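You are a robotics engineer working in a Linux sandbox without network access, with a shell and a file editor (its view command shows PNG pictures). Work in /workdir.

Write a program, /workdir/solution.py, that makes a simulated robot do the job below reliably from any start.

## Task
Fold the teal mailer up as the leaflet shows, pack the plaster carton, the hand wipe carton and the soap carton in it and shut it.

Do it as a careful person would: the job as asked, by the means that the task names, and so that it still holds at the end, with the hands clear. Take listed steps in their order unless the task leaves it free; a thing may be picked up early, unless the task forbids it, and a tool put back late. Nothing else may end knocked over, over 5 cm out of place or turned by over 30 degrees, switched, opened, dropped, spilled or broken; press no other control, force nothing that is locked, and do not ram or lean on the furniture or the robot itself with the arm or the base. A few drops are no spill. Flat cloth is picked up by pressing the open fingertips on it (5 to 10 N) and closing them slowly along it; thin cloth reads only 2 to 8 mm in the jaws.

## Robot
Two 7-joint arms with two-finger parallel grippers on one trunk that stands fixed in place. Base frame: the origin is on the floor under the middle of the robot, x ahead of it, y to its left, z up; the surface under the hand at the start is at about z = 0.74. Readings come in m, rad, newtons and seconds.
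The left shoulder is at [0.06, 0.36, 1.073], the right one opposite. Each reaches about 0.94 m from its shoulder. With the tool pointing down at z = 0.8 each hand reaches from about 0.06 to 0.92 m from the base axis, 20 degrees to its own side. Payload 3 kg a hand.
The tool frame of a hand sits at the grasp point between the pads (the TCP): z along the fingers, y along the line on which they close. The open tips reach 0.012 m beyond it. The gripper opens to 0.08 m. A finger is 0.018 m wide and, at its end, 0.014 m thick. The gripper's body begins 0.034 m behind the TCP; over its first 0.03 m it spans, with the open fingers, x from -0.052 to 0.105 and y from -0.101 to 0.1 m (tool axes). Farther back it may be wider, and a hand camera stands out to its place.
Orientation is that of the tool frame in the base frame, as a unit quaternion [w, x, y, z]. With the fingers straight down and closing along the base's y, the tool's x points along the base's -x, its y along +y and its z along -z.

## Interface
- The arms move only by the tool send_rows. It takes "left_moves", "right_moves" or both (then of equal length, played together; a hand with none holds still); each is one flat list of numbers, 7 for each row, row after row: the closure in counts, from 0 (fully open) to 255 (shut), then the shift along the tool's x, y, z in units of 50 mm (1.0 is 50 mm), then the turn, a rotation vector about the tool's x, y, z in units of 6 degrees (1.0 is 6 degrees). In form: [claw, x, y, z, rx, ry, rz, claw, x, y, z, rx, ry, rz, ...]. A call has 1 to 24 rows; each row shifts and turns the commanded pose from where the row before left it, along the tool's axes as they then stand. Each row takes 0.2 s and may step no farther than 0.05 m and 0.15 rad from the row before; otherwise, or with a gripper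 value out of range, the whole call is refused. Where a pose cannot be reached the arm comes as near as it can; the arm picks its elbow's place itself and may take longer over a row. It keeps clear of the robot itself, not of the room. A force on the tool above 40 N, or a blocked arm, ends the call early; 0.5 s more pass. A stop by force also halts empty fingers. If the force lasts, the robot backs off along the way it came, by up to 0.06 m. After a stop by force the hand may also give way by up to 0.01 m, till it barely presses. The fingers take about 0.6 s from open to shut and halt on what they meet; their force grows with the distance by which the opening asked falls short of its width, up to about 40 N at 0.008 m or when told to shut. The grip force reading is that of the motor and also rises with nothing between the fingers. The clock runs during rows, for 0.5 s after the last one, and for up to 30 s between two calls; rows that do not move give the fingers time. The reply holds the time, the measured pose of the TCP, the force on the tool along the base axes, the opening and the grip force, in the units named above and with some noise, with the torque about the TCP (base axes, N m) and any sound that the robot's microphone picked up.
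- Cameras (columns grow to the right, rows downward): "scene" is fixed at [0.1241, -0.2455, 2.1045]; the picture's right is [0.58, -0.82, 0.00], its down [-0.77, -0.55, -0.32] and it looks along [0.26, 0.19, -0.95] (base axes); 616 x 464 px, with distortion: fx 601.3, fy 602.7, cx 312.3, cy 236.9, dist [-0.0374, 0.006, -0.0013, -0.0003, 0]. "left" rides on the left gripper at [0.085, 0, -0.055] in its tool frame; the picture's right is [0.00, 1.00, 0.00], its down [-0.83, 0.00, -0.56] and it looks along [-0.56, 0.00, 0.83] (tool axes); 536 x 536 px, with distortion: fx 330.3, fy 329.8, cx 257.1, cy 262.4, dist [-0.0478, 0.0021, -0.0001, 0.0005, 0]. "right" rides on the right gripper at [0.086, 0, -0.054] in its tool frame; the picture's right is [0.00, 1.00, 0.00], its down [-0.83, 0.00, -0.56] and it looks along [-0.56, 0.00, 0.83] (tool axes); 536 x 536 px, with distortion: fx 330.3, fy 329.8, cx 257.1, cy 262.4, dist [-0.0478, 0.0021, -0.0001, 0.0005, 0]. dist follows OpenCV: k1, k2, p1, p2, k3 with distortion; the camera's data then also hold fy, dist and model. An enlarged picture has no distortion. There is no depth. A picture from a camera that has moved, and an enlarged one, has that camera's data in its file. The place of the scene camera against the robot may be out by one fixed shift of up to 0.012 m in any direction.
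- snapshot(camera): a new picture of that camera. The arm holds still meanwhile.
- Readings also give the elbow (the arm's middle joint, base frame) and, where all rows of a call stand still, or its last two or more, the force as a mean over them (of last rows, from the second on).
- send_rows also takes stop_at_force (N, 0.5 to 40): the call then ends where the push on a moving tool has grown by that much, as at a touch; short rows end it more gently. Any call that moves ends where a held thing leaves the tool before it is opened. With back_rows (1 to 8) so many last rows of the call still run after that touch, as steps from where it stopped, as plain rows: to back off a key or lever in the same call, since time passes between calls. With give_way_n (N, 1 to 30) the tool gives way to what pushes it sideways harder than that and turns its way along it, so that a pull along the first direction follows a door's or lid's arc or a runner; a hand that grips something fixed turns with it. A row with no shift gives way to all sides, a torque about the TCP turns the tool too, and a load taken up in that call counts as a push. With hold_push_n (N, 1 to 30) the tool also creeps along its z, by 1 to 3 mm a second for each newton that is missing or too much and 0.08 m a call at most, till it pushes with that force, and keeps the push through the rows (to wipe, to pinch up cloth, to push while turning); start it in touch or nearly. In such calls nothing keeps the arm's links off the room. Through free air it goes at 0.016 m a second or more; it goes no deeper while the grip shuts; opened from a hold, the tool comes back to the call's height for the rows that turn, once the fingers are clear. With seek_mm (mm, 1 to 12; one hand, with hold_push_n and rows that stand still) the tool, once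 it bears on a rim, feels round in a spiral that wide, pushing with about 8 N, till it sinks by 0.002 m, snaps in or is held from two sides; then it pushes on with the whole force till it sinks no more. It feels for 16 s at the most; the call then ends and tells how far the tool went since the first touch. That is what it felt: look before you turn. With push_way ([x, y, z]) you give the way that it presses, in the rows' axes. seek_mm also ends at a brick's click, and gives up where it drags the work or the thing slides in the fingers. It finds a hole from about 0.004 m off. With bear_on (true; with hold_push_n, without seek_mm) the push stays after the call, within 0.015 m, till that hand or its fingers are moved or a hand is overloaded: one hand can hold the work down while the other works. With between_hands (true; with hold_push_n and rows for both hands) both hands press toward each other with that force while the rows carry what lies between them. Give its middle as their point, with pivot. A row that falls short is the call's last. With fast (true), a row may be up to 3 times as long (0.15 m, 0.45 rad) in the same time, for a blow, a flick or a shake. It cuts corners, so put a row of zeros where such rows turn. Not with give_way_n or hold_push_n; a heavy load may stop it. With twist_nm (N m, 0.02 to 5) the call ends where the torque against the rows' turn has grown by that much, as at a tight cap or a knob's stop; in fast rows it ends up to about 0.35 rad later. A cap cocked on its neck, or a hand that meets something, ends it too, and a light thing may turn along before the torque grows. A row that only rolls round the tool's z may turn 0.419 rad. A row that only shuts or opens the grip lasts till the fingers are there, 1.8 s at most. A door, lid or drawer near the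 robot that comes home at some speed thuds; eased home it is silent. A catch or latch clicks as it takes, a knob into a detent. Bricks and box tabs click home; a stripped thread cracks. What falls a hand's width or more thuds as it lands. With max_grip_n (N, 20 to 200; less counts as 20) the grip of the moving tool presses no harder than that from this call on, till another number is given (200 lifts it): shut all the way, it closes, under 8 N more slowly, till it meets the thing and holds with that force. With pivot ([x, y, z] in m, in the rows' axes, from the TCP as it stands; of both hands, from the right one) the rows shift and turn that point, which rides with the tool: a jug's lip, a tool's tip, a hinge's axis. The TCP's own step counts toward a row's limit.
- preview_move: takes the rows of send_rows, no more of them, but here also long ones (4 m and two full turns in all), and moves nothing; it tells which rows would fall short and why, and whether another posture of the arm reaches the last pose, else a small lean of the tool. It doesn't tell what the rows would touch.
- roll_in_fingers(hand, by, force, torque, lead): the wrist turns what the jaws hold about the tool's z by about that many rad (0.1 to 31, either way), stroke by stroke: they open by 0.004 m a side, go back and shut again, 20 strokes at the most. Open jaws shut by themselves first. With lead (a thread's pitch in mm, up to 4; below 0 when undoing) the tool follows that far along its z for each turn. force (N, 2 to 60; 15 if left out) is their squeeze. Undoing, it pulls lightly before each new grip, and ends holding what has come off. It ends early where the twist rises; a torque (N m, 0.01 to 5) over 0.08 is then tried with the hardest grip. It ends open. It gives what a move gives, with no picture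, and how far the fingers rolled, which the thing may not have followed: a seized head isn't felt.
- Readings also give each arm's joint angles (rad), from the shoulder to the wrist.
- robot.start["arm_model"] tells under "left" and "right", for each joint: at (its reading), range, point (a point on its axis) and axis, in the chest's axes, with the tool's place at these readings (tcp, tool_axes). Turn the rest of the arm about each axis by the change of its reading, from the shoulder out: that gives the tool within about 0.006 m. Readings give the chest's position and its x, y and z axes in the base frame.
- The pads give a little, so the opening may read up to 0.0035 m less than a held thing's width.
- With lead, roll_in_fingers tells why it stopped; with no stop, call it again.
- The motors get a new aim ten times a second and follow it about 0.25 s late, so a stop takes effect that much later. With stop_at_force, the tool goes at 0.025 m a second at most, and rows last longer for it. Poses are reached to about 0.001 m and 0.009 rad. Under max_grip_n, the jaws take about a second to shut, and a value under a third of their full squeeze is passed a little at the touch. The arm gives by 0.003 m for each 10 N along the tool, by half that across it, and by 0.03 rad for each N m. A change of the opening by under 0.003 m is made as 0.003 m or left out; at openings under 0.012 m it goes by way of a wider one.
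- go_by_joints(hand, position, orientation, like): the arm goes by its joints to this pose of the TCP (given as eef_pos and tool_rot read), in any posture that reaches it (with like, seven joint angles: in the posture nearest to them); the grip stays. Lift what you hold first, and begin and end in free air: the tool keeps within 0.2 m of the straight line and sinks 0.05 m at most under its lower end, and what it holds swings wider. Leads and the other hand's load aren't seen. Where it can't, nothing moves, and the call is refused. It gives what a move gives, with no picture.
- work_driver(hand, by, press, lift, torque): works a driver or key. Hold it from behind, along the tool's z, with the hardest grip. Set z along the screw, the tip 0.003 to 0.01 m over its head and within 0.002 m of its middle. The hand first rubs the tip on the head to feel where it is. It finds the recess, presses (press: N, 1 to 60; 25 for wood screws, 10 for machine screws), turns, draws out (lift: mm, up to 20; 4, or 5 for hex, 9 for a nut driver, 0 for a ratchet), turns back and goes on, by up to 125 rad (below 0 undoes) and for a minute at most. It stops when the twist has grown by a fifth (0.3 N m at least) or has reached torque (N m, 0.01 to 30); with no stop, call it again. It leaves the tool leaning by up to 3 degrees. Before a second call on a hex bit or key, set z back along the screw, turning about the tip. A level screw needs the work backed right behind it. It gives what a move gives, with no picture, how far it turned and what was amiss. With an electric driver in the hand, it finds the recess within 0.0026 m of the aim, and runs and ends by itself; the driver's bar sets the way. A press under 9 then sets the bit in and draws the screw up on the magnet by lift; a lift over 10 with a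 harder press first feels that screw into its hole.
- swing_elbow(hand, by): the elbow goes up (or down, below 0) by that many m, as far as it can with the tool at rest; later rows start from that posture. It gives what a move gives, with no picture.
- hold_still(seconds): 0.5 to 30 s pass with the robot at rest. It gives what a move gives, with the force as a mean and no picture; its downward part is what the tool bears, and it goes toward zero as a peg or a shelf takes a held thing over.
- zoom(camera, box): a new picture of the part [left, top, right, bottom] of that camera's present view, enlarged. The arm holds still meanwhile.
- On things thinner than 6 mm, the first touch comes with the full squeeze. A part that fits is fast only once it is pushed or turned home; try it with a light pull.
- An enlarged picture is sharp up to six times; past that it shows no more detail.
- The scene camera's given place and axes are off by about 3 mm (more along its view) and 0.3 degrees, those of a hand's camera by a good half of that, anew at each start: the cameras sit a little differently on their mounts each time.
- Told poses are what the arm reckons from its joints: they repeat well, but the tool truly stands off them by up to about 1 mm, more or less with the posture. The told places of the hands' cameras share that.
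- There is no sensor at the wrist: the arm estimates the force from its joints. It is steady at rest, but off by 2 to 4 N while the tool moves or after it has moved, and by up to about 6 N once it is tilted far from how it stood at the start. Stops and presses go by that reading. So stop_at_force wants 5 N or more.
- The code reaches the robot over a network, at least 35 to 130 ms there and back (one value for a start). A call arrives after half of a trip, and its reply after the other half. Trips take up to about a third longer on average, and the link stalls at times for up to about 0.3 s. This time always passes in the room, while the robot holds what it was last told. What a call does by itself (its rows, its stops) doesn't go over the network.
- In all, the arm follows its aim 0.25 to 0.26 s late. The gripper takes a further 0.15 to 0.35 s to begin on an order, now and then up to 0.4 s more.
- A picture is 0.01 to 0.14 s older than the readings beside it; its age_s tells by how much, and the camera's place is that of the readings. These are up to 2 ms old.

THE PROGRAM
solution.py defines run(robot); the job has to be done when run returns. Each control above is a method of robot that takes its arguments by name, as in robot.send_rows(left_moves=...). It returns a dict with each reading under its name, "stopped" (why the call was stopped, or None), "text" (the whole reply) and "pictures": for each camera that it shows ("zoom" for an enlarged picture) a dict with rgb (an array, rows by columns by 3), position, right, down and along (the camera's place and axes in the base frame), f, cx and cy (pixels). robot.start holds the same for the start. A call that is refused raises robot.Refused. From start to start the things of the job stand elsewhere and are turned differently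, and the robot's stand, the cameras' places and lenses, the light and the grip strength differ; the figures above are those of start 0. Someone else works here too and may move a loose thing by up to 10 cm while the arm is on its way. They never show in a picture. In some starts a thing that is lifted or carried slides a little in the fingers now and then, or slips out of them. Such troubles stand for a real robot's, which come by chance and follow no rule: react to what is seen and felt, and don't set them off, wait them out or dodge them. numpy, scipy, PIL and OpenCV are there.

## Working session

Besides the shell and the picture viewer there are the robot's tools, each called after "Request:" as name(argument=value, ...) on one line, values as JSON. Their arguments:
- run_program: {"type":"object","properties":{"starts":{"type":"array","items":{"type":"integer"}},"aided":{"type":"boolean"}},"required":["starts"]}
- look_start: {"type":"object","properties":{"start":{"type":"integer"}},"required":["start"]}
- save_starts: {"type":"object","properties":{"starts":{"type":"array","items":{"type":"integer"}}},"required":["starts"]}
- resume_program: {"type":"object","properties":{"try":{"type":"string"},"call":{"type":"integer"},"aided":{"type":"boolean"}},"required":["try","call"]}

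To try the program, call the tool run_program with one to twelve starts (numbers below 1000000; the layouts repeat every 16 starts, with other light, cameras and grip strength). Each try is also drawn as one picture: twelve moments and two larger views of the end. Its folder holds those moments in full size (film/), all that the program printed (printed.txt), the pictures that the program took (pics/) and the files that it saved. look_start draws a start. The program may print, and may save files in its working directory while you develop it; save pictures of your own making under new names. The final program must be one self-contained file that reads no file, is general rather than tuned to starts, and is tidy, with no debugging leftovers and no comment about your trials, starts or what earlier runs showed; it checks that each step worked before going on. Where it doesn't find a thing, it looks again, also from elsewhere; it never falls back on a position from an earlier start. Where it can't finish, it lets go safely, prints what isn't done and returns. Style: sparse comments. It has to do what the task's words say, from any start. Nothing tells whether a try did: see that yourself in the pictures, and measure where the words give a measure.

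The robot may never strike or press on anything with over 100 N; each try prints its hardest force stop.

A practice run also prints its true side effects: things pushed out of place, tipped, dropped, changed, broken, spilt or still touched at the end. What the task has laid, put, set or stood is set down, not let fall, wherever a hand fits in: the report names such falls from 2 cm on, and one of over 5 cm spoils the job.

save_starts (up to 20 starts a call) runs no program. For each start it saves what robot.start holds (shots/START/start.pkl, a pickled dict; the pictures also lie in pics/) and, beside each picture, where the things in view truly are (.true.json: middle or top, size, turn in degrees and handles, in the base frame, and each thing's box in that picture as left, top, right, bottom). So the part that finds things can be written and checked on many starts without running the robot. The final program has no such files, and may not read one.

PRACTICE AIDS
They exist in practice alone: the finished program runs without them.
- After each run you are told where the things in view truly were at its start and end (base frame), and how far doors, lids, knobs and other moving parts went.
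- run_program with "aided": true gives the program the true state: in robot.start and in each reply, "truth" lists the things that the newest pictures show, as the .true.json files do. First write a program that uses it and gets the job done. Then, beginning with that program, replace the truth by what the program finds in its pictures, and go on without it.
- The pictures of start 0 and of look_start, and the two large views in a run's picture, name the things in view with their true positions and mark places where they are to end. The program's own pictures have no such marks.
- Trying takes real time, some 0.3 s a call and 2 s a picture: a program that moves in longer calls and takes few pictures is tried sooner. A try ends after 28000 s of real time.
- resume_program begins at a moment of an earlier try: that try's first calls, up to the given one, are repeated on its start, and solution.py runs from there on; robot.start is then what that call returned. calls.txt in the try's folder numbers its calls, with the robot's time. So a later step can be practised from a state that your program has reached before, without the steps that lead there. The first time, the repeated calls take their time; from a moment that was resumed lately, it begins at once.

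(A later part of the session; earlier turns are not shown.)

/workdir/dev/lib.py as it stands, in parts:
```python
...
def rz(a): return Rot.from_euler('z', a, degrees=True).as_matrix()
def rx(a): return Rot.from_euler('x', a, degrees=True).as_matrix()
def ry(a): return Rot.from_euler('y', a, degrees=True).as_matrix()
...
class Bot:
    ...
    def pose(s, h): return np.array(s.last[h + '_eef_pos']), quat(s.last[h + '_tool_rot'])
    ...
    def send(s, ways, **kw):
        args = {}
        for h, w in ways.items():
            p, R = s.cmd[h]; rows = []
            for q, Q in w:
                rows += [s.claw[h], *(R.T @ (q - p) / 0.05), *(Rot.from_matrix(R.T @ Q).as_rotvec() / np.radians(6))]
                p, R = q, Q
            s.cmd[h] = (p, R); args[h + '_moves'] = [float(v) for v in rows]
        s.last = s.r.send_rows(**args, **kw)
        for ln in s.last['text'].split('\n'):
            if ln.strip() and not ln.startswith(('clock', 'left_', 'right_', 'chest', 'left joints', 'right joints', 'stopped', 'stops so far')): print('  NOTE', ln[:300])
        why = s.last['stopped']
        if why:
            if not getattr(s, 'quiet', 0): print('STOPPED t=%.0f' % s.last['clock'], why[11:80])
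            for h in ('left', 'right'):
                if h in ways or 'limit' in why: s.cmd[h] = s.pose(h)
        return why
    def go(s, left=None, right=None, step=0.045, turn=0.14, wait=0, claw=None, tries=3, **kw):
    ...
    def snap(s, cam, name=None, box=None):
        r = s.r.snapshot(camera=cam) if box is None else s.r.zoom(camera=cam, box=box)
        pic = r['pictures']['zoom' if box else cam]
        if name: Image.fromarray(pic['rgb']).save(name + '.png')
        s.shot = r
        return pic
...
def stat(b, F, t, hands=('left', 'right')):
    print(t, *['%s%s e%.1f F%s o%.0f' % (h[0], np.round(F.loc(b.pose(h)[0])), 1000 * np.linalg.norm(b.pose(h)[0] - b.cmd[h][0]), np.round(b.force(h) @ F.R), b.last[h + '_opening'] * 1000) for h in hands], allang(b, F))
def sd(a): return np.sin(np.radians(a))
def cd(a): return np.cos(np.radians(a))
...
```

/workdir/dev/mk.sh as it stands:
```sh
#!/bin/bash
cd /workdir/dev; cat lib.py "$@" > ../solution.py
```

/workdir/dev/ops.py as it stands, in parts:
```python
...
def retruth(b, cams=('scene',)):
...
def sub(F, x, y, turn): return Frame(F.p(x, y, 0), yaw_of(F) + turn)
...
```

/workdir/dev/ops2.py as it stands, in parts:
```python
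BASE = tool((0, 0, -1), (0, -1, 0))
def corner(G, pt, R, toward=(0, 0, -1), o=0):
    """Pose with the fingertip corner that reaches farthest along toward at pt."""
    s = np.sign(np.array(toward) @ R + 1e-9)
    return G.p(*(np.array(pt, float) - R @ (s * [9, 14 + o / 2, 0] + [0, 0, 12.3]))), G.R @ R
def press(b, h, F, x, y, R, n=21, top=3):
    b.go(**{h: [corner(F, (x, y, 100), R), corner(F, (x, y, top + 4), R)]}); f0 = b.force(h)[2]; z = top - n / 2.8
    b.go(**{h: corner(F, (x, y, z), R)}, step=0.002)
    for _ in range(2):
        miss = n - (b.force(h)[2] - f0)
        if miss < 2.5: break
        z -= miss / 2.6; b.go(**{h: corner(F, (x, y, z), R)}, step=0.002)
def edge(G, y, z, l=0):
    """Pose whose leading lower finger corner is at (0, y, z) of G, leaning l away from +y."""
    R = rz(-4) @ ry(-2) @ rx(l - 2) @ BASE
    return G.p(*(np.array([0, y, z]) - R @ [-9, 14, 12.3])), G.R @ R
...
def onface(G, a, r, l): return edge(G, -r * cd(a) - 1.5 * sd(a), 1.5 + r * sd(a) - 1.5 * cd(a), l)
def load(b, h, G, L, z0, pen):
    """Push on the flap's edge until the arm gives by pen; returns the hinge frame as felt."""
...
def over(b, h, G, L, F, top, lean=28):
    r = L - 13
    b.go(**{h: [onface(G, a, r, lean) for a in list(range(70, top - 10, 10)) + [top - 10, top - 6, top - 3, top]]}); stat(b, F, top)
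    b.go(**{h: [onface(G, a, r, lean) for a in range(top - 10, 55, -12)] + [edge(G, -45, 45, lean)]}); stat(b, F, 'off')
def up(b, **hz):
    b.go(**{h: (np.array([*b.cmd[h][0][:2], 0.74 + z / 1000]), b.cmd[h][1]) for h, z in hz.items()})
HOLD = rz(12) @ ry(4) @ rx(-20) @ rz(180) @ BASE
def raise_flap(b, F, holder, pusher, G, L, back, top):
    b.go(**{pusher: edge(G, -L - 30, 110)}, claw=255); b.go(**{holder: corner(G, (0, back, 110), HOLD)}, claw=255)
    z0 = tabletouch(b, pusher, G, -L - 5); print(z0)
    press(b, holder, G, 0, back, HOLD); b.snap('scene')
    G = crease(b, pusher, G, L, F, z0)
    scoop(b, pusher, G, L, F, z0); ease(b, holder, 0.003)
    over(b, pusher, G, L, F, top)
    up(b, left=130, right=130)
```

Request:
resume_program(try="025_start13", call=7, aided=true)

```text
start 13: the program ran to its end; ended at 73 s after 42 calls; force stops 1, the hardest at 40 N; side effects: none; picture: runs/040_start13/film.png
truly, at the start (base frame, m): teal mailer middle [0.502, -0.188, 0.741], turned -4.0 degrees; plaster carton middle [0.44, -0.409, 0.748], turned 51.0 degrees; teal mailer inside top [0.502, -0.184, 0.743], turned -4.0 degrees; hand wipe carton middle [0.551, -0.38, 0.748], turned -34.0 degrees; soap carton middle [0.475, 0.255, 0.748], turned -96.0 degrees; teal mailer front wall middle [0.496, -0.276, 0.741], turned to 0.0 degrees (shut 90.0, open 0.0); teal mailer tuck flap middle [0.519, 0.068, 0.741], turned to -0.0 degrees (shut 90.0, open 0.0); teal mailer left front ear middle [0.373, -0.267, 0.741], turned to -0.0 degrees (shut 90.0, open 0.0); teal mailer lid middle [0.513, -0.014, 0.741], turned to -0.0 degrees (shut 90.0, open 0.0); teal mailer left lid wing middle [0.403, -0.006, 0.741], turned to 0.0 degrees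 (shut 90.0, open 0.0); teal mailer right front ear middle [0.619, -0.283, 0.741], turned to -0.0 degrees (shut 90.0, open 0.0); teal mailer back wall middle [0.508, -0.1, 0.741], turned to -0.0 degrees (shut 90.0, open 0.0); teal mailer right lid wing middle [0.624, -0.02, 0.741], turned to 0.0 degrees (shut 90.0, open 0.0); teal mailer left back ear middle [0.384, -0.094, 0.741], turned to 0.0 degrees (shut 90.0, open 0.0); teal mailer left outer wall middle [0.372, -0.18, 0.741], turned to -0.0 degrees (shut 90.0, open 0.0); teal mailer left wall top middle [0.34, -0.178, 0.741], turned to -0.0 degrees (shut 90.0, open 0.0)
truly, at the end (base frame, m): teal mailer middle [0.502, -0.063, 0.742], turned -38.0 degrees; plaster carton middle [0.44, -0.409, 0.748], turned 51.0 degrees; teal mailer inside top [0.505, -0.06, 0.743], turned -38.0 degrees; soap carton middle [0.475, 0.255, 0.748], turned -96.0 degrees; teal mailer tuck flap middle [0.653, 0.13, 0.763], turned to 58.9 degrees (shut 90.0, open 0.0); teal mailer lid middle [0.61, 0.075, 0.742], turned to 0.0 degrees (shut 90.0, open 0.0); teal mailer back wall middle [0.556, 0.007, 0.742], turned to -0.0 degrees (shut 90.0, open 0.0); teal mailer right lid wing middle [0.698, 0.007, 0.742], turned to 0.1 degrees (shut 90.0, open 0.0); teal mailer left lid wing middle [0.523, 0.144, 0.742], turned to 0.1 degrees (shut 90.0, open 0.0); teal mailer left back ear middle [0.458, 0.082, 0.742], turned to 0.5 degrees (shut 90.0, open 0.0); teal mailer right outer wall middle [0.604, -0.143, 0.742], turned to 0.1 degrees (shut 90.0, open 0.0); teal mailer left outer wall middle [0.4, 0.017, 0.742], turned to -0.0 degrees (shut 90.0, open 0.0); teal mailer right wall top middle [0.63, -0.163, 0.742], turned to 0.1 degrees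 (shut 90.0, open 0.0); teal mailer front wall middle [0.458, -0.12, 0.767], turned to 62.4 degrees (shut 90.0, open 0.0); teal mailer left wall top middle [0.374, 0.037, 0.742], turned to 0.0 degrees (shut 90.0, open 0.0); teal mailer right inner wall middle [0.655, -0.182, 0.742], turned to -0.0 degrees (shut 90.0, open 0.0)
truly, parts that move: teal mailer front wall turns from 90 (shut) to 0 (open) degrees: 0 at the start, 0 to 123.9 on the way, 62.4 at the end; teal mailer tuck flap turns from 90 (shut) to 0 (open) degrees: -0 at the start, -0 to 115.9 on the way, 58.9 at the end; teal mailer left front ear turns from 90 (shut) to 0 (open) degrees: -0 at the start, -0 to 0.1 on the way, 0.1 at the end; teal mailer lid turns from 90 (shut) to 0 (open) degrees: -0 at the start, -0.1 to -0 on the way, 0 at the end; teal mailer left lid wing turns from 90 (shut) to 0 (open) degrees: 0 at the start, 0 to 0.1 on the way, 0.1 at the end; teal mailer right front ear turns from 90 (shut) to 0 (open) degrees: -0 at the start, -0 to 0.1 on the way, 0.1 at the end; teal mailer back wall turns from 90 (shut) to 0 (open) degrees: -0 at the start, -0 to 0.1 on the way, -0 at the end; teal mailer right lid wing turns from 90 (shut) to 0 (open) degrees: 0 at the start, 0 to 0.1 on the way, 0.1 at the end
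-0.05471568002335392
STOPPED t=24 row 7 (left hand): the force on the tool passed its limit at 40 N (th
load l[12. -1. 17.] e8.7 F[-3.  3. 21.] o0 r[  35. -119.   13.] e6.7 F[  1. -17.   6.] o0 lbe=0 M[3. 7. 1.] -0 t0
30 l[12.  1. 17.] e9.3 F[-2.  6. 20.] o0 r[  35. -112.   37.] e6.2 F[  2. -13.  -1.] o0 F=24 lbe=0 M[ 3. 10.  1.] -0 t0
off l[13.  1. 17.] e9.3 F[-2.  6. 20.] o0 r[  35. -125.   16.] e0.6 F[-0. -0. -1.] o0 F=7 lbe=0 M[ 3. 10.  1.] -0 t0
load l[13.  1. 17.] e9.3 F[-2.  6. 20.] o0 r[  35. -117.   13.] e2.6 F[-2. -6. -1.] o0 F=7 lbe=0 M[ 3. 10.  1.] -0 t0
scoop l[13.  1. 17.] e9.6 F[-1.  6. 20.] o0 r[ 35. -90.  47.] e1.0 F[ 1. -6. -2.] o0 F=58 lbe=0 M[ 3. 10.  1.] -0 t0
138 l[12.  2. 17.] e7.8 F[ 2.  7. 13.] o0 r[ 35. -37.  50.] e10.0 F[  1. -21.  18.] o0 F=124 lbe=0 M[ 3. 10.  1.] -0 t0
off l[12.  0. 17.] e6.9 F[-1.  5. 14.] o0 r[  35. -111.   52.] e0.6 F[ 1. -1. -3.] o0 F=62 lbe=0 M[ 3. 10.  1.] -0 t0
-0.04646907705996295
load l[-14. 293.  13.] e7.0 F[ 4. 12.  4.] o0 r[ 12. 182.  17.] e8.7 F[-1. -7. 18.] o0 F=62 lbe=0 M[1. 1. 2.] 1 t0
30 l[-14. 287.  35.] e7.1 F[ 0. 14. -0.] o0 r[ 12. 182.  17.] e8.7 F[-2. -8. 19.] o0 F=62 T=25 lbe=0 M[1. 1. 2.] 1 t0
off l[-13. 298.  15.] e1.4 F[ 1. -0.  2.] o0 r[ 12. 182.  17.] e8.7 F[-2. -7. 18.] o0 F=62 T=9 lbe=0 M[1. 1. 2.] 1 t0
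load l[-13. 292.  13.] e4.1 F[-1.  9.  3.] o0 r[ 12. 182.  17.] e8.7 F[-2. -7. 18.] o0 F=62 T=9 lbe=0 M[1. 1. 2.] 1 t0
scoop l[-13. 267.  42.] e2.1 F[-1.  6.  1.] o0 r[ 12. 182.  17.] e8.7 F[-1. -7. 18.] o0 F=62 T=60 lbe=0 M[ 1. -0.  2.] 1 t0
125 l[-13. 230.  44.] e5.6 F[ 0. 12.  6.] o0 r[ 12. 182.  17.] e5.8 F[-1. -7. 13.] o0 F=62 T=116 lbe=0 M[ 1. -0.  2.] 1 t0
off l[-13. 291.  52.] e0.8 F[ 1. -1.  0.] o0 r[ 12. 182.  17.] e5.8 F[-1. -5. 12.] o0 F=62 T=59 lbe=0 M[ 1. -0.  2.] 1 t0
```

```bash
cd /workdir
python3 - <<'EOF'
s=open('dev/ops2.py').read()
s=s.replace("""    b.go(**{h: [onface(G, a, r, lean) for a in list(range(70, top - 10, 10)) + [top - 10, top - 6, top - 3, top]]}); stat(b, F, top)
    b.go(**{h: [onface(G, a, r, lean) for a in range(top - 10, 55, -12)] + [edge(G, -45, 45, lean)]}); stat(b, F, 'off')""",
"""    def at(a): return onface(G, a, r, np.interp(a, [70, 120], [lean, 42]))
    b.go(**{h: [at(a) for a in list(range(70, top - 10, 10)) + [top - 10, top - 6, top - 3, top]]}); stat(b, F, top)
    b.go(**{h: [at(a) for a in range(top - 10, 55, -12)] + [edge(G, -45, 45, lean)]}); stat(b, F, 'off')""")
s=s.replace("HOLD = rz(12) @ ry(4) @ rx(-20) @ rz(180) @ BASE","HOLD = rz(8) @ ry(5) @ rx(-28) @ rz(180) @ BASE")
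s+='''
def jaw(mm): return float(np.clip(255 * (1 - mm / 80), 0, 255))
UPRIGHT = rz(6) @ ry(3) @ rx(-3) @ BASE
def op_back(b, F):
    def grip(a, r=36):
        d = 65 + a * 45 / 95; u = np.array([0, cd(d), sd(d)])
        return F.at(*(np.array([-65, 59 + 172.3 * cd(a), 1.5 + 172.3 * sd(a)]) + r * u), zdir=-u, xh=(-1, 0, 0))
    b.go(right=corner(F, (70, -26, 110), UPRIGHT), claw=255); b.go(left=grip(0, 110), claw=jaw(36))
    press(b, 'right', F, 70, -26, UPRIGHT, n=15); b.snap('scene')
    b.go(left=grip(0), step=0.02); b.go(left=grip(0), claw=255, wait=3); stat(b, F, 'grip')
    for top in (30, 60, 95):
        b.go(left=[grip(a) for a in np.linspace(top - 30, top, 7)[1:]]); stat(b, F, top)
    b.go(left=[grip(a) for a in np.linspace(95, 50, 7)[1:]]); stat(b, F, 'back')
    b.go(left=grip(50), claw=jaw(50), wait=3); b.go(left=grip(50, 110)); stat(b, F, 'let go')
def op_zpush(b, F, top=138):
    G = sub(F, 60, 59, 180)
    b.go(left=edge(G, -200, 230, 38), claw=255); b.go(left=[edge(G, -200, 45, 38), edge(G, -120, 45, 38)]); stat(b, F, 'behind')
    b.go(left=edge(G, -8, 45, 40), step=0.015); stat(b, F, 'up')
    def at(a): return onface(G, a, 45, 42)
    for t in (110, 125, top):
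        b.go(left=[at(a) for a in np.linspace(t - 14, t, 4)]); stat(b, F, t)
    b.go(left=[at(a) for a in range(top - 10, 80, -12)] + [edge(G, -160, 45, 38)], step=0.02); stat(b, F, 'off')
'''
open('dev/ops2.py','w').write(s)
EOF
cat > dev/e17.py <<'EOF'
def run(robot):
    b = Bot(robot); F = retruth(b)
    raise_flap(b, F, 'left', 'right', sub(F, 22, -59, 0), 58, 66, 140)
    F = retruth(b)
    raise_flap(b, F, 'right', 'left', sub(F, 0, 231.6, 180), 52, 56, 116)
    F = retruth(b)
    op_back(b, F); op_zpush(b, F); b.snap('scene')
EOF
dev/mk.sh ops.py ops2.py e17.py
```

```text
(no output)
```

Request:
resume_program(try="025_start13", call=7, aided=true)

```text
start 13: the program ran to its end; ended at 109 s after 64 calls; force stops 1, the hardest at 40 N; side effects: refill box back is still touched; picture: runs/041_start13/film.png
truly, at the start (base frame, m): teal mailer middle [0.502, -0.188, 0.741], turned -4.0 degrees; plaster carton middle [0.44, -0.409, 0.748], turned 51.0 degrees; teal mailer inside top [0.502, -0.184, 0.743], turned -4.0 degrees; hand wipe carton middle [0.551, -0.38, 0.748], turned -34.0 degrees; soap carton middle [0.475, 0.255, 0.748], turned -96.0 degrees; teal mailer front wall middle [0.496, -0.276, 0.741], turned to 0.0 degrees (shut 90.0, open 0.0); teal mailer tuck flap middle [0.519, 0.068, 0.741], turned to -0.0 degrees (shut 90.0, open 0.0); teal mailer left front ear middle [0.373, -0.267, 0.741], turned to -0.0 degrees (shut 90.0, open 0.0); teal mailer lid middle [0.513, -0.014, 0.741], turned to -0.0 degrees (shut 90.0, open 0.0); teal mailer left lid wing middle [0.403, -0.006, 0.741], turned to 0.0 degrees (shut 90.0, open 0.0); teal mailer right front ear middle [0.619, -0.283, 0.741], turned to -0.0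 degrees (shut 90.0, open 0.0); teal mailer back wall middle [0.508, -0.1, 0.741], turned to -0.0 degrees (shut 90.0, open 0.0); teal mailer right lid wing middle [0.624, -0.02, 0.741], turned to 0.0 degrees (shut 90.0, open 0.0); teal mailer left back ear middle [0.384, -0.094, 0.741], turned to 0.0 degrees (shut 90.0, open 0.0); teal mailer left outer wall middle [0.372, -0.18, 0.741], turned to -0.0 degrees (shut 90.0, open 0.0); teal mailer left wall top middle [0.34, -0.178, 0.741], turned to -0.0 degrees (shut 90.0, open 0.0)
truly, at the end (base frame, m): teal mailer middle [0.414, -0.153, 0.741], turned -42.0 degrees; plaster carton middle [0.44, -0.409, 0.748], turned 51.0 degrees; teal mailer inside top [0.417, -0.15, 0.743], turned -42.0 degrees; hand wipe carton middle [0.551, -0.38, 0.748], turned -34.0 degrees; soap carton middle [0.475, 0.255, 0.748], turned -96.0 degrees; teal mailer right back ear middle [0.564, -0.171, 0.742], turned to 0.2 degrees (shut 90.0, open 0.0); teal mailer back wall middle [0.473, -0.087, 0.741], turned to -0.0 degrees (shut 90.0, open 0.0); teal mailer right outer wall middle [0.511, -0.24, 0.742], turned to 0.1 degrees (shut 90.0, open 0.0); teal mailer right lid wing middle [0.607, -0.103, 0.774], turned to 0.2 degrees (shut 90.0, open 0.0); teal mailer lid middle [0.524, -0.03, 0.774], turned to 33.9 degrees (shut 90.0, open 0.0); teal mailer right inner wall middle [0.559, -0.282, 0.742], turned to -0.0 degrees (shut 90.0, open 0.0); teal mailer tuck flap middle [0.562, 0.013, 0.829], turned to 34.0 degrees (shut 90.0, open 0.0); teal mailer front wall middle [0.359, -0.215, 0.758], turned to 35.1 degrees (shut 90.0, open 0.0); teal mailer left back ear middle [0.38, -0.006, 0.742], turned to 0.4 degrees (shut 90.0, open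 0.0); teal mailer left lid wing middle [0.442, 0.044, 0.774], turned to 0.2 degrees (shut 90.0, open 0.0); teal mailer left outer wall middle [0.317, -0.067, 0.742], turned to 0.0 degrees (shut 90.0, open 0.0)
truly, parts that move: teal mailer front wall turns from 90 (shut) to 0 (open) degrees: 0 at the start, 0 to 96.9 on the way, 35.1 at the end; teal mailer tuck flap turns from 90 (shut) to 0 (open) degrees: -0 at the start, -1.8 to 114.7 on the way, 34 at the end; teal mailer left front ear turns from 90 (shut) to 0 (open) degrees: -0 at the start, -0 to 0.3 on the way, 0.3 at the end; teal mailer lid turns from 90 (shut) to 0 (open) degrees: -0 at the start, -0 to 77 on the way, 33.9 at the end; teal mailer left lid wing turns from 90 (shut) to 0 (open) degrees: 0 at the start, 0 to 0.2 on the way, 0.2 at the end; teal mailer right front ear turns from 90 (shut) to 0 (open) degrees: -0 at the start, -0 to 0.2 on the way, 0.2 at the end; teal mailer back wall turns from 90 (shut) to 0 (open) degrees: -0 at the start, -1 to 14.1 on the way, -0 at the end; teal mailer right lid wing turns from 90 (shut) to 0 (open) degrees: 0 at the start, 0 to 0.2 on the way, 0.2 at the end
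F=47 lbe=0 M[0. 0. 2.] 1 t0
30 l[-15. 287.  35.] e7.4 F[-2. 13.  1.] o0 r[ 14. 150.  17.] e30.5 F[-1. -7. 20.] o0 F=47 T=26 lbe=0 M[ 2. -0.  2.] 1 t0
off l[-13. 297.  15.] e1.3 F[-0. -1.  2.] o0 r[ 14. 150.  17.] e30.6 F[-1. -8. 22.] o0 F=47 T=9 lbe=0 M[ 2. -0.  2.] 1 t0
load l[-14. 291.  13.] e4.2 F[ 2. 11.  3.] o0 r[ 14. 150.  17.] e30.5 F[-1. -8. 21.] o0 F=47 T=10 lbe=0 M[ 2. -0.  2.] 1 t0
scoop l[-13. 266.  42.] e1.7 F[0. 5. 0.] o0 r[ 14. 149.  17.] e30.6 F[-1. -7. 21.] o0 F=47 T=61 lbe=0 M[ 2. -0.  2.] 1 t0
116 l[-13. 231.  42.] e0.7 F[1. 6. 0.] o0 r[ 14. 150.  18.] e30.1 F[-1. -7. 17.] o0 F=47 T=115 lbe=0 M[ 2. -0.  2.] 1 t0
off l[-14. 290.  52.] e1.2 F[ 2. -1.  0.] o0 r[ 14. 150.  18.] e30.1 F[-1. -5. 16.] o0 F=47 T=57 lbe=0 M[ 2. -0.  2.] 1 t0
grip l[-65. 245.  33.] e1.9 F[ 1. -2.  1.] o2 r[ 57. -65.  19.] e34.2 F[-1.  2.  3.] o0 F=17 B=-1 Lid=1 T=62 lbe=0 ro=1 M[0. 3. 4.] 0 t3
30 l[-66. 217. 123.] e2.5 F[-1.  3.  2.] o2 r[ 58. -67.  17.] e35.4 F[ 1. -3.  2.] o0 F=30 Lid=1 T=59 lbe=0 ro=1 M[ 2. -5. 22.] 0 t20
60 l[-66. 146. 189.] e4.0 F[-3.  4.  4.] o2 r[ 58. -67.  18.] e35.7 F[ 1. -2.  2.] o0 F=33 B=14 Lid=34 T=30 lbe=0 ro=3 M[ 4. -8. 17.] 1 t16
  NOTE left hand out of reach, approached as far as the arm can: row 6 (row 6: the arm would meet the other arm; short by 0.009 m and 0.017 rad)
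95 l[-64.  42. 209.] e10.5 F[0. 3. 3.] o2 r[ 58. -67.  18.] e35.4 F[-0. -3.  4.] o0 F=33 B=11 Lid=77 T=-2 lbe=0 ro=3 M[  3. -11.  25.] 1 t23
back l[-65. 179. 167.] e8.5 F[-0. -2. -1.] o2 r[ 57. -66.  18.] e34.7 F[-2.  0.  2.] o0 F=33 B=1 Lid=32 T=36 lbe=0 ro=2 M[ 2. -7. 19.] 0 t18
let go l[-65. 183. 241.] e11.0 F[ 0. -1.  1.] o50 r[ 57. -66.  19.] e35.0 F[-1.  0.  3.] o0 F=22 T=34 lo=1 ro=1 M[ 3. -4.  3.] 0 t2
behind l[ 47. 200.  46.] e6.8 F[0. 1. 0.] o0 r[ 57. -66.  17.] e34.6 F[-0.  0.  1.] o0 F=33 Lid=37 T=46 M[ -3. -29.   1.] -2 t0
up l[47. 88. 48.] e5.8 F[2. 2. 0.] o0 r[ 57. -66.  17.] e34.6 F[-0.  0. -1.] o0 F=35 B=4 Lid=56 T=38 M[-11. -95.   1.] -4 t0
110 l[47. 67. 48.] e6.0 F[1. 3. 2.] o0 r[ 57. -66.  17.] e34.6 F[ 1. -0.  2.] o0 F=35 B=3 Lid=60 T=38 M[ -12. -107.    1.] -4 t0
125 l[47. 56. 44.] e5.6 F[2. 5. 3.] o0 r[ 57. -66.  17.] e34.7 F[-0. -0. -0.] o0 F=35 B=2 Lid=64 T=37 M[ -13. -114.    2.] -4 t0
138 l[47. 48. 37.] e5.8 F[1. 3. 4.] o0 r[ 57. -66.  17.] e34.7 F[-0. -0. -0.] o0 F=35 B=1 Lid=63 T=34 M[ -13. -125.    1.] -4 t0
off l[ 46. 240.  45.] e7.2 F[1. 1. 2.] o0 r[ 57. -66.  17.] e34.5 F[-0.  0. -1.] o0 F=35 Lid=34 T=34 M[ -13. -125.    1.] -4 t0
```

```bash
cd /workdir; head -20 runs/041_start13/printed.txt; python3 -c "
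import pickle,numpy as np
s=pickle.load(open('shots/13/start.pkl','rb'))
for j in s['arm_model']['right']['joints'] if isinstance(s['arm_model']['right'],dict) and 'joints' in s['arm_model']['right'] else [s['arm_model']['right']]: print(j)
print([k for k in s['arm_model']['right']] if isinstance(s['arm_model']['right'],dict) else '')
"
```

```text
-0.05057883544745678
STOPPED t=26 row 2 (left hand): the force on the tool passed its limit at 40 N (th
load l[12.  6. 17.] e7.9 F[-0.  6. 19.] o0 r[  35. -117.   13.] e4.2 F[ 2. -9.  1.] o0 lbe=0 M[3. 8. 1.] -0 t0
30 l[12.  8. 18.] e8.8 F[-1.  8. 19.] o0 r[  36. -110.   37.] e6.6 F[  2. -15.  -0.] o0 F=24 lbe=0 M[ 2. 10.  1.] -0 t0
off l[12.  8. 18.] e8.8 F[-1.  8. 19.] o0 r[  35. -123.   16.] e0.7 F[-0. -0. -1.] o0 F=8 lbe=0 M[ 2. 10.  1.] -0 t0
load l[12.  7. 18.] e8.7 F[-0.  8. 18.] o0 r[  35. -115.   13.] e3.2 F[-1. -8.  0.] o0 F=8 lbe=0 M[ 2. 10.  1.] -0 t0
scoop l[12.  7. 18.] e8.7 F[ 1.  7. 19.] o0 r[ 35. -88.  48.] e1.8 F[ 1. -6. -2.] o0 F=60 lbe=0 M[ 3. 11.  1.] -0 t0
  NOTE right hand out of reach, approached as far as the arm can: row 5 (row 5: joint 6 at its end (1 is at the shoulder); short by 0.008 m and 0.052 rad)
140 l[12.  7. 18.] e6.3 F[ 2.  7. 12.] o0 r[ 35. -59.  52.] e31.9 F[ 0. -5. -5.] o0 F=97 lbe=0 M[ 2. 10.  1.] -0 t0
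off l[11.  5. 18.] e4.8 F[ 1.  4. 14.] o0 r[  35. -133.   77.] e34.0 F[ 1.  0. -3.] o0 F=47 lbe=0 M[3. 8. 1.] -0 t0
-0.14169979542244526
load l[-14. 292.  13.] e6.7 F[-1. 15.  0.] o0 r[ 14. 150.  17.] e30.3 F[-0. -7. 22.] o0 F=47 lbe=0 M[0. 0. 2.] 1 t0
30 l[-15. 287.  35.] e7.4 F[-2. 13.  1.] o0 r[ 14. 150.  17.] e30.5 F[-1. -7. 20.] o0 F=47 T=26 lbe=0 M[ 2. -0.  2.] 1 t0
off l[-13. 297.  15.] e1.3 F[-0. -1.  2.] o0 r[ 14. 150.  17.] e30.6 F[-1. -8. 22.] o0 F=47 T=9 lbe=0 M[ 2. -0.  2.] 1 t0
load l[-14. 291.  13.] e4.2 F[ 2. 11.  3.] o0 r[ 14. 150.  17.] e30.5 F[-1. -8. 21.] o0 F=47 T=10 lbe=0 M[ 2. -0.  2.] 1 t0
scoop l[-13. 266.  42.] e1.7 F[0. 5. 0.] o0 r[ 14. 149.  17.] e30.6 F[-1. -7. 21.] o0 F=47 T=61 lbe=0 M[ 2. -0.  2.] 1 t0
116 l[-13. 231.  42.] e0.7 F[1. 6. 0.] o0 r[ 14. 150.  18.] e30.1 F[-1. -7. 17.] o0 F=47 T=115 lbe=0 M[ 2. -0.  2.] 1 t0
off l[-14. 290.  52.] e1.2 F[ 2. -1.  0.] o0 r[ 14. 150.  18.] e30.1 F[-1. -5. 16.] o0 F=47 T=57 lbe=0 M[ 2. -0.  2.] 1 t0
grip l[-65. 245.  33.] e1.9 F[ 1. -2.  1.] o2 r[ 57. -65.  19.] e34.2 F[-1.  2.  3.] o0 F=17 B=-1 Lid=1 T=62 lbe=0 ro=1 M[0. 3. 4.] 0 t3
30 l[-66. 217. 123.] e2.5 F[-1.  3.  2.] o2 r[ 58. -67.  17.] e35.4 F[ 1. -3.  2.] o0 F=30 Lid=1 T=59 lbe=0 ro=1 M[ 2. -5. 22.] 0 t20
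{'at': [-0.10228, -0.30491, 0.01902, 2.63964, 0.00785, 0.80721, -0.08919], 'range': [[-2.86234, 2.86234], [-1.72788, 1.72788], [-2.86234, 2.86234], [0.10472, 3.03687], [-2.86234, 2.86234], [-0.57596, 3.12414], [-3.64774, 2.07694]], 'point': [[0.06, -0.36, 0.0], [0.06, -0.36, 0.0], [-0.0344, -0.3503, 0.3014], [0.0441, -0.3568, 0.3262], [0.3771, -0.3861, 0.1201], [0.3771, -0.3861, 0.1201], [0.4648, -0.394, 0.0131]], 'axis': [[0.0, 0.0, 1.0], [0.1022, 0.9948, 0.0], [-0.2987, 0.0307, 0.9539], [0.0841, 0.9964, -0.0057], [0.7192, -0.0647, -0.6917], [0.0894, 0.996, -0.0001], [-0.0003, -0.0001, -1.0]], 'slides': [False, False, False, False, False, False, False], 'tcp': [0.4647, -0.394, -0.0869], 'tool_axes': [[-1.0, 0.0003, 0.0003], [0.0003, 1.0, -0.0001], [-0.0003, -0.0001, -1.0]]}
['at', 'range', 'point', 'axis', 'slides', 'tcp', 'tool_axes']
```

```bash
cd /workdir
python3 - <<'EOF'
s=open('dev/lib.py').read()
s=s.replace("""        why = s.last['stopped']
        if why:""","""        why = s.last['stopped']
        for h in ways:
            if h + ' hand out of reach' in s.last['text']: s.cmd[h] = s.pose(h)
        if why:""")
open('dev/lib.py','w').write(s)
s=open('dev/ops2.py').read()
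s=s.replace("[lean, 42]","[lean, 32]").replace("rx(-28)","rx(-31)")
s=s.replace("""    over(b, pusher, G, L, F, top)
    up(b, left=130, right=130)""","""    over(b, pusher, G, L, F, top)
    if extra: extra(G)
    up(b, left=130, right=130)""").replace("L, back, top):","L, back, top, extra=None):")
open('dev/ops2.py','w').write(s)
EOF
cat > dev/e17.py <<'EOF'
def run(robot):
    b = Bot(robot); F = retruth(b)
    def cyc(G):
        def at(a): return onface(G, a, 45, 30)
        def fwd(hold):
            b.go(right=[at(a) for a in (70, 80, 90, 100, 110, 120, 130, 134, 138, 140)], wait=hold); stat(b, F, 'fwd', ['right'])
            b.go(right=[at(a) for a in range(130, 55, -12)] + [edge(G, -45, 45, 28)]); stat(b, F, 'off', ['right'])
        fwd(28)
        b.go(right=[edge(G, -45, 70, 28), edge(G, 15, 70, 20), edge(G, 15, 40, 15)])
        b.go(right=edge(G, -18, 40, 15), step=0.004); stat(b, F, 'rev', ['right'])
        b.go(right=[edge(G, 15, 40, 15), edge(G, 15, 70, 20), edge(G, -50, 70, 28), edge(G, -45, 45, 28)]); stat(b, F, 'off', ['right'])
        fwd(0)
    raise_flap(b, F, 'left', 'right', sub(F, 22, -59, 0), 58, 72, 140, cyc)
    F = retruth(b)
    raise_flap(b, F, 'right', 'left', sub(F, 0, 231.6, 180), 52, 56, 116)
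    F = retruth(b)
    op_back(b, F); op_zpush(b, F); b.snap('scene')
EOF
dev/mk.sh ops.py ops2.py e17.py
```

```text
(no output)
```

Request:
resume_program(try="025_start13", call=7, aided=true)

```text
start 13: the program ran to its end; ended at 140 s after 79 calls; force stops 3, the hardest at 40 N; side effects: refill box is still touched; picture: runs/042_start13/film.png
truly, at the start (base frame, m): teal mailer middle [0.502, -0.188, 0.741], turned -4.0 degrees; plaster carton middle [0.44, -0.409, 0.748], turned 51.0 degrees; teal mailer inside top [0.502, -0.184, 0.743], turned -4.0 degrees; hand wipe carton middle [0.551, -0.38, 0.748], turned -34.0 degrees; soap carton middle [0.475, 0.255, 0.748], turned -96.0 degrees; teal mailer front wall middle [0.496, -0.276, 0.741], turned to 0.0 degrees (shut 90.0, open 0.0); teal mailer tuck flap middle [0.519, 0.068, 0.741], turned to -0.0 degrees (shut 90.0, open 0.0); teal mailer left front ear middle [0.373, -0.267, 0.741], turned to -0.0 degrees (shut 90.0, open 0.0); teal mailer lid middle [0.513, -0.014, 0.741], turned to -0.0 degrees (shut 90.0, open 0.0); teal mailer left lid wing middle [0.403, -0.006, 0.741], turned to 0.0 degrees (shut 90.0, open 0.0); teal mailer right front ear middle [0.619, -0.283, 0.741], turned to -0.0 degrees (shut 90.0, open 0.0); teal mailer back wall middle [0.508, -0.1, 0.741], turned to -0.0 degrees (shut 90.0, open 0.0); teal mailer right lid wing middle [0.624, -0.02, 0.741], turned to 0.0 degrees (shut 90.0, open 0.0); teal mailer left back ear middle [0.384, -0.094, 0.741], turned to 0.0 degrees (shut 90.0, open 0.0); teal mailer left outer wall middle [0.372, -0.18, 0.741], turned to -0.0 degrees (shut 90.0, open 0.0); teal mailer left wall top middle [0.34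, -0.178, 0.741], turned to -0.0 degrees (shut 90.0, open 0.0)
truly, at the end (base frame, m): teal mailer middle [0.504, -0.059, 0.741], turned -38.0 degrees; plaster carton middle [0.44, -0.409, 0.748], turned 51.0 degrees; teal mailer inside top [0.507, -0.056, 0.743], turned -38.0 degrees; hand wipe carton middle [0.551, -0.38, 0.748], turned -34.0 degrees; soap carton middle [0.475, 0.255, 0.748], turned -96.0 degrees; teal mailer front wall middle [0.45, -0.128, 0.743], turned to 3.9 degrees (shut 90.0, open 0.0); teal mailer right outer wall middle [0.607, -0.139, 0.742], turned to 0.1 degrees (shut 90.0, open 0.0); teal mailer right front ear middle [0.548, -0.204, 0.743], turned to 0.1 degrees (shut 90.0, open 0.0); teal mailer right wall top middle [0.632, -0.159, 0.742], turned to -0.0 degrees (shut 90.0, open 0.0); teal mailer lid middle [0.585, 0.044, 0.831], turned to -13.1 degrees (shut 90.0, open 0.0); teal mailer back wall middle [0.55, -0.001, 0.766], turned to 57.7 degrees (shut 90.0, open 0.0); teal mailer right lid wing middle [0.673, -0.024, 0.832], turned to 0.1 degrees (shut 90.0, open 0.0); teal mailer tuck flap middle [0.614, 0.081, 0.896], turned to 29.7 degrees (shut 90.0, open 0.0); teal mailer right back ear middle [0.647, -0.077, 0.765], turned to 0.3 degrees (shut 90.0, open 0.0); teal mailer right inner wall middle [0.657, -0.179, 0.742], turned to -0.0 degrees (shut 90.0, open 0.0); teal mailer left front ear middle [0.354, -0.052, 0.743], turned to 0.1 degrees (shut 90.0, open 0.0)
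truly, parts that move: teal mailer front wall turns from 90 (shut) to 0 (open) degrees: 0 at the start, 0 to 3.9 on the way, 3.9 at the end; teal mailer tuck flap turns from 90 (shut) to 0 (open) degrees: -0 at the start, -0 to 113.7 on the way, 29.7 at the end; teal mailer left front ear turns from 90 (shut) to 0 (open) degrees: -0 at the start, -0 to 0.2 on the way, 0.1 at the end; teal mailer lid turns from 90 (shut) to 0 (open) degrees: -0 at the start, -40.6 to 10.4 on the way, -13.1 at the end; teal mailer left lid wing turns from 90 (shut) to 0 (open) degrees: 0 at the start, 0 to 0.2 on the way, 0.2 at the end; teal mailer right front ear turns from 90 (shut) to 0 (open) degrees: -0 at the start, -0 to 0.2 on the way, 0.1 at the end; teal mailer back wall turns from 90 (shut) to 0 (open) degrees: -0 at the start, -0 to 129.6 on the way, 57.7 at the end; teal mailer right lid wing turns from 90 (shut) to 0 (open) degrees: 0 at the start, 0 to 0.1 on the way, 0.1 at the end
 13.  1.] -0 t0
off r[  35. -110.   52.] e1.4 F[ 1.  1. -3.] o0 F=4 M[ 2. 13.  1.] -0 t0
0.2712221361261813
load l[-13. 292.  13.] e6.3 F[ 0. 12.  2.] o0 r[ 14. 177.  18.] e10.6 F[-0. -7. 18.] o0  M[0. 0. 2.] 0 t0
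30 l[-13. 287.  36.] e7.5 F[ 0. 15.  0.] o0 r[ 14. 177.  18.] e10.5 F[-0. -7. 19.] o0 T=26 M[ 1. -0.  2.] 0 t0
off l[-13. 297.  15.] e1.0 F[-1. -1.  3.] o0 r[ 14. 177.  18.] e10.6 F[-0. -7. 18.] o0 T=9 M[ 1. -0.  2.] 0 t0
load l[-13. 291.  14.] e4.4 F[-1.  8.  2.] o0 r[ 14. 177.  18.] e10.5 F[-0. -7. 18.] o0 T=10 M[ 1. -0.  2.] 0 t0
scoop l[-12. 267.  42.] e2.7 F[0. 8. 3.] o0 r[ 14. 177.  18.] e10.6 F[-0. -7. 18.] o0 T=60 M[ 1. -0.  2.] 0 t0
116 l[-12. 231.  45.] e1.5 F[1. 4. 3.] o0 r[ 14. 177.  18.] e7.8 F[ 0. -4. 13.] o0 T=114 M[ 1. -0.  2.] 0 t0
off l[-12. 290.  52.] e0.6 F[ 1. -0.  1.] o0 r[ 14. 177.  18.] e7.8 F[ 0. -4. 13.] o0 T=57 M[ 1. -0.  2.] 0 t0
grip l[-65. 247.  33.] e0.8 F[1. 1. 2.] o2 r[ 59. -36.  15.] e5.7 F[-3. -4. 14.] o0 F=4 T=65 M[0. 0. 1.] -0 t0
30 l[-65. 216. 121.] e1.9 F[ 0. -0. -2.] o2 r[ 60. -36.  15.] e5.9 F[-1. -2. 13.] o0 F=4 B=23 Lid=10 T=46 M[-0.  1.  2.] -0 t0
60 l[-65. 144. 185.] e2.0 F[ 1.  2. -1.] o2 r[ 60. -35.  15.] e5.9 F[-1. -1. 12.] o0 F=4 B=53 Lid=10 T=30 M[1. 2. 2.] -0 t0
  NOTE left hand out of reach, approached as far as the arm can: row 6 (row 6: the arm would meet the other arm; short by 0.005 m and 0.017 rad)
95 l[-65.  38. 207.] e0.0 F[-2.  2. -2.] o2 r[ 60. -35.  15.] e5.9 F[-1. -1. 12.] o0 F=4 B=88 Lid=8 T=14 M[-0.  1.  2.] 1 t0
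back l[-64. 170. 171.] e1.8 F[2. 1. 3.] o2 r[ 60. -35.  15.] e6.0 F[-1. -1. 14.] o0 F=4 B=49 Lid=3 T=37 M[1. 2. 1.] -0 t0
let go l[-65. 172. 243.] e0.6 F[ 0. -1.  1.] o50 r[ 60. -35.  15.] e6.0 F[-0.  0. 11.] o0 F=4 B=37 Lid=1 T=39 M[1. 2. 1.] -0 t0
behind l[ 48. 194.  51.] e1.4 F[1. 1. 0.] o0 r[ 60. -35.  15.] e6.0 F[-1.  0. 12.] o0 F=4 B=45 Lid=2 T=40 M[1. 2. 1.] -0 t0
up l[48. 82. 50.] e1.2 F[1. 1. 2.] o0 r[ 60. -35.  15.] e6.0 F[-1. -0. 13.] o0 F=4 B=85 Lid=4 T=40 M[1. 2. 1.] -0 t0
110 l[48. 66. 49.] e5.3 F[ 1. 14. -0.] o0 r[ 60. -36.  16.] e6.1 F[-1. -4. 14.] o0 F=4 B=103 Lid=-13 T=34 M[0. 0. 1.] -0 t0
125 l[48. 56. 46.] e6.5 F[-3. 13.  4.] o0 r[ 60. -36.  16.] e6.1 F[-1. -4. 14.] o0 F=4 B=116 Lid=-26 T=18 M[0. 0. 1.] -0 t0
138 l[48. 47. 40.] e5.8 F[-2. 12.  6.] o0 r[ 60. -37.  16.] e6.1 F[-1. -4. 14.] o0 F=4 B=130 Lid=-41 T=8 M[0. 0. 1.] -0 t0
off l[ 48. 233.  50.] e1.4 F[ 2. -1.  2.] o0 r[ 60. -37.  16.] e6.1 F[-0. -4. 14.] o0 F=4 B=58 Lid=-13 T=30 M[0. 0. 1.] -0 t0
```

```bash
cd /workdir; head -24 runs/042_start13/printed.txt | cut -c1-200
```

```text
-0.05518687555194912
STOPPED t=26 row 2 (left hand): the force on the tool passed its limit at 40 N (th
load l[12. 13. 18.] e8.4 F[-3.  7. 20.] o0 r[  35. -117.   13.] e3.2 F[-1. -7.  1.] o0 lbe=0 M[2. 9. 1.] -0 t0
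STOPPED t=32 row 6 (left hand): the force on the tool passed its limit at 40 N (th
30 l[12. 15. 18.] e9.2 F[-1.  5. 23.] o0 r[  34. -105.   39.] e1.3 F[-0.  0. -2.] o0 lbe=0 M[ 3. 11.  1.] -0 t0
off l[12. 14. 18.] e9.2 F[-1.  5. 23.] o0 r[  35. -123.   16.] e0.9 F[-0.  0. -1.] o0 lbe=0 M[ 3. 11.  1.] -0 t0
load l[12. 14. 18.] e9.2 F[-1.  5. 23.] o0 r[  34. -115.   14.] e2.9 F[-1. -7.  0.] o0 lbe=0 M[ 3. 11.  1.] -0 t0
STOPPED t=42 row 8 (left hand): the force on the tool passed its limit at 40 N (th
scoop l[13. 15. 18.] e9.7 F[ 2.  6. 21.] o0 r[ 36. -87.  46.] e1.0 F[ 1. -1. -3.] o0 F=4 lbe=0 lo=1 M[ 3. 15.  1.] -0 t0
140 l[13. 14. 18.] e7.1 F[ 1.  5. 15.] o0 r[ 35. -31.  38.] e0.6 F[ 1.  0. -4.] o0 F=4 lbe=0 lo=1 M[ 4. 14.  1.] -0 t0
off l[13. 14. 18.] e7.0 F[ 2.  5. 15.] o0 r[  35. -109.   52.] e0.6 F[ 0. -1. -3.] o0 F=4 lo=1 M[ 3. 13.  1.] -0 t0
fwd r[ 36. -31.  38.] e1.3 F[ 2. -0. -3.] o0 F=4 lo=1 M[ 3. 13.  1.] -0 t0
off r[  36. -109.   52.] e1.0 F[ 1. -0. -2.] o0 F=4 lo=1 M[ 3. 13.  1.] -0 t0
rev r[ 35. -81.  50.] e1.2 F[ 1.  0. -2.] o0 F=4 lo=0 M[ 3. 13.  1.] -0 t0
off r[  35. -110.   52.] e1.2 F[ 1.  1. -3.] o0 F=4 M[ 2. 13.  1.] -0 t0
fwd r[ 35. -31.  38.] e1.3 F[ 1.  0. -2.] o0 F=4 M[ 2. 13.  1.] -0 t0
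off r[  35. -110.   52.] e1.4 F[ 1.  1. -3.] o0 F=4 M[ 2. 13.  1.] -0 t0
0.2712221361261813
load l[-13. 292.  13.] e6.3 F[ 0. 12.  2.] o0 r[ 14. 177.  18.] e10.6 F[-0. -7. 18.] o0  M[0. 0. 2.] 0 t0
30 l[-13. 287.  36.] e7.5 F[ 0. 15.  0.] o0 r[ 14. 177.  18.] e10.5 F[-0. -7. 19.] o0 T=26 M[ 1. -0.  2.] 0 t0
off l[-13. 297.  15.] e1.0 F[-1. -1.  3.] o0 r[ 14. 177.  18.] e10.6 F[-0. -7. 18.] o0 T=9 M[ 1. -0.  2.] 0 t0
load l[-13. 291.  14.] e4.4 F[-1.  8.  2.] o0 r[ 14. 177.  18.] e10.5 F[-0. -7. 18.] o0 T=10 M[ 1. -0.  2.] 0 t0
scoop l[-12. 267.  42.] e2.7 F[0. 8. 3.] o0 r[ 14. 177.  18.] e10.6 F[-0. -7. 18.] o0 T=60 M[ 1. -0.  2.] 0 t0
116 l[-12. 231.  45.] e1.5 F[1. 4. 3.] o0 r[ 14. 177.  18.] e7.8 F[ 0. -4. 13.] o0 T=114 M[ 1. -0.  2.] 0 t0
```

```bash
cd /workdir; cat > dev/e18.py <<'EOF'
def run(robot):
    b = Bot(robot); F = retruth(b)
    def test(tag, x, y, R, back=0):
        F = retruth(b); G = sub(F, x, -59, 0)
        b.go(right=edge(G, -88, 110), claw=255); b.go(left=corner(F, (x, y, 110), R), claw=255)
        b.go(right=edge(G, -64, 0.3)); b.snap('scene')
        b.go(left=corner(F, (x, y, 7), R)); b.go(left=corner(F, (x, y + back, -5), R), step=0.002); stat(b, F, tag + ' press', ['left'])
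        b.go(left=b.cmd['left'], wait=5); stat(b, F, 'still', ['left'])
        b.go(right=edge(G, -52, 0.3), step=0.002); stat(b, F, 'load6')
        b.go(right=edge(G, -48, 0.3), step=0.002); stat(b, F, 'load10')
        b.go(right=edge(G, -64, 2), step=0.004); up(b, left=120, right=120)
    test('A', 22, 10, HOLD)
    test('B', 22, 10, HOLD, 3)
    test('C', 22, 10, rz(20) @ ry(6) @ rx(-15) @ rz(180) @ BASE)
    test('D', 22, 10, rz(-15) @ ry(-8) @ rx(-28) @ rz(180) @ BASE)
EOF
dev/mk.sh ops.py ops2.py e18.py; sed -n 8,24p runs/042_start13/calls.txt
```

```text
8 12.4 s snapshot
9 13.7 s send_rows
10 15.3 s send_rows
11 16.6 s send_rows
12 17.8 s send_rows
13 19.1 s send_rows
14 20.9 s send_rows
15 21.6 s send_rows
16 21.7 s snapshot
17 23.7 s send_rows
18 24.6 s send_rows
19 25.9 s send_rows
20 27.8 s send_rows
21 28.8 s send_rows
22 29.8 s send_rows
23 31.5 s send_rows
24 33.5 s send_rows
```

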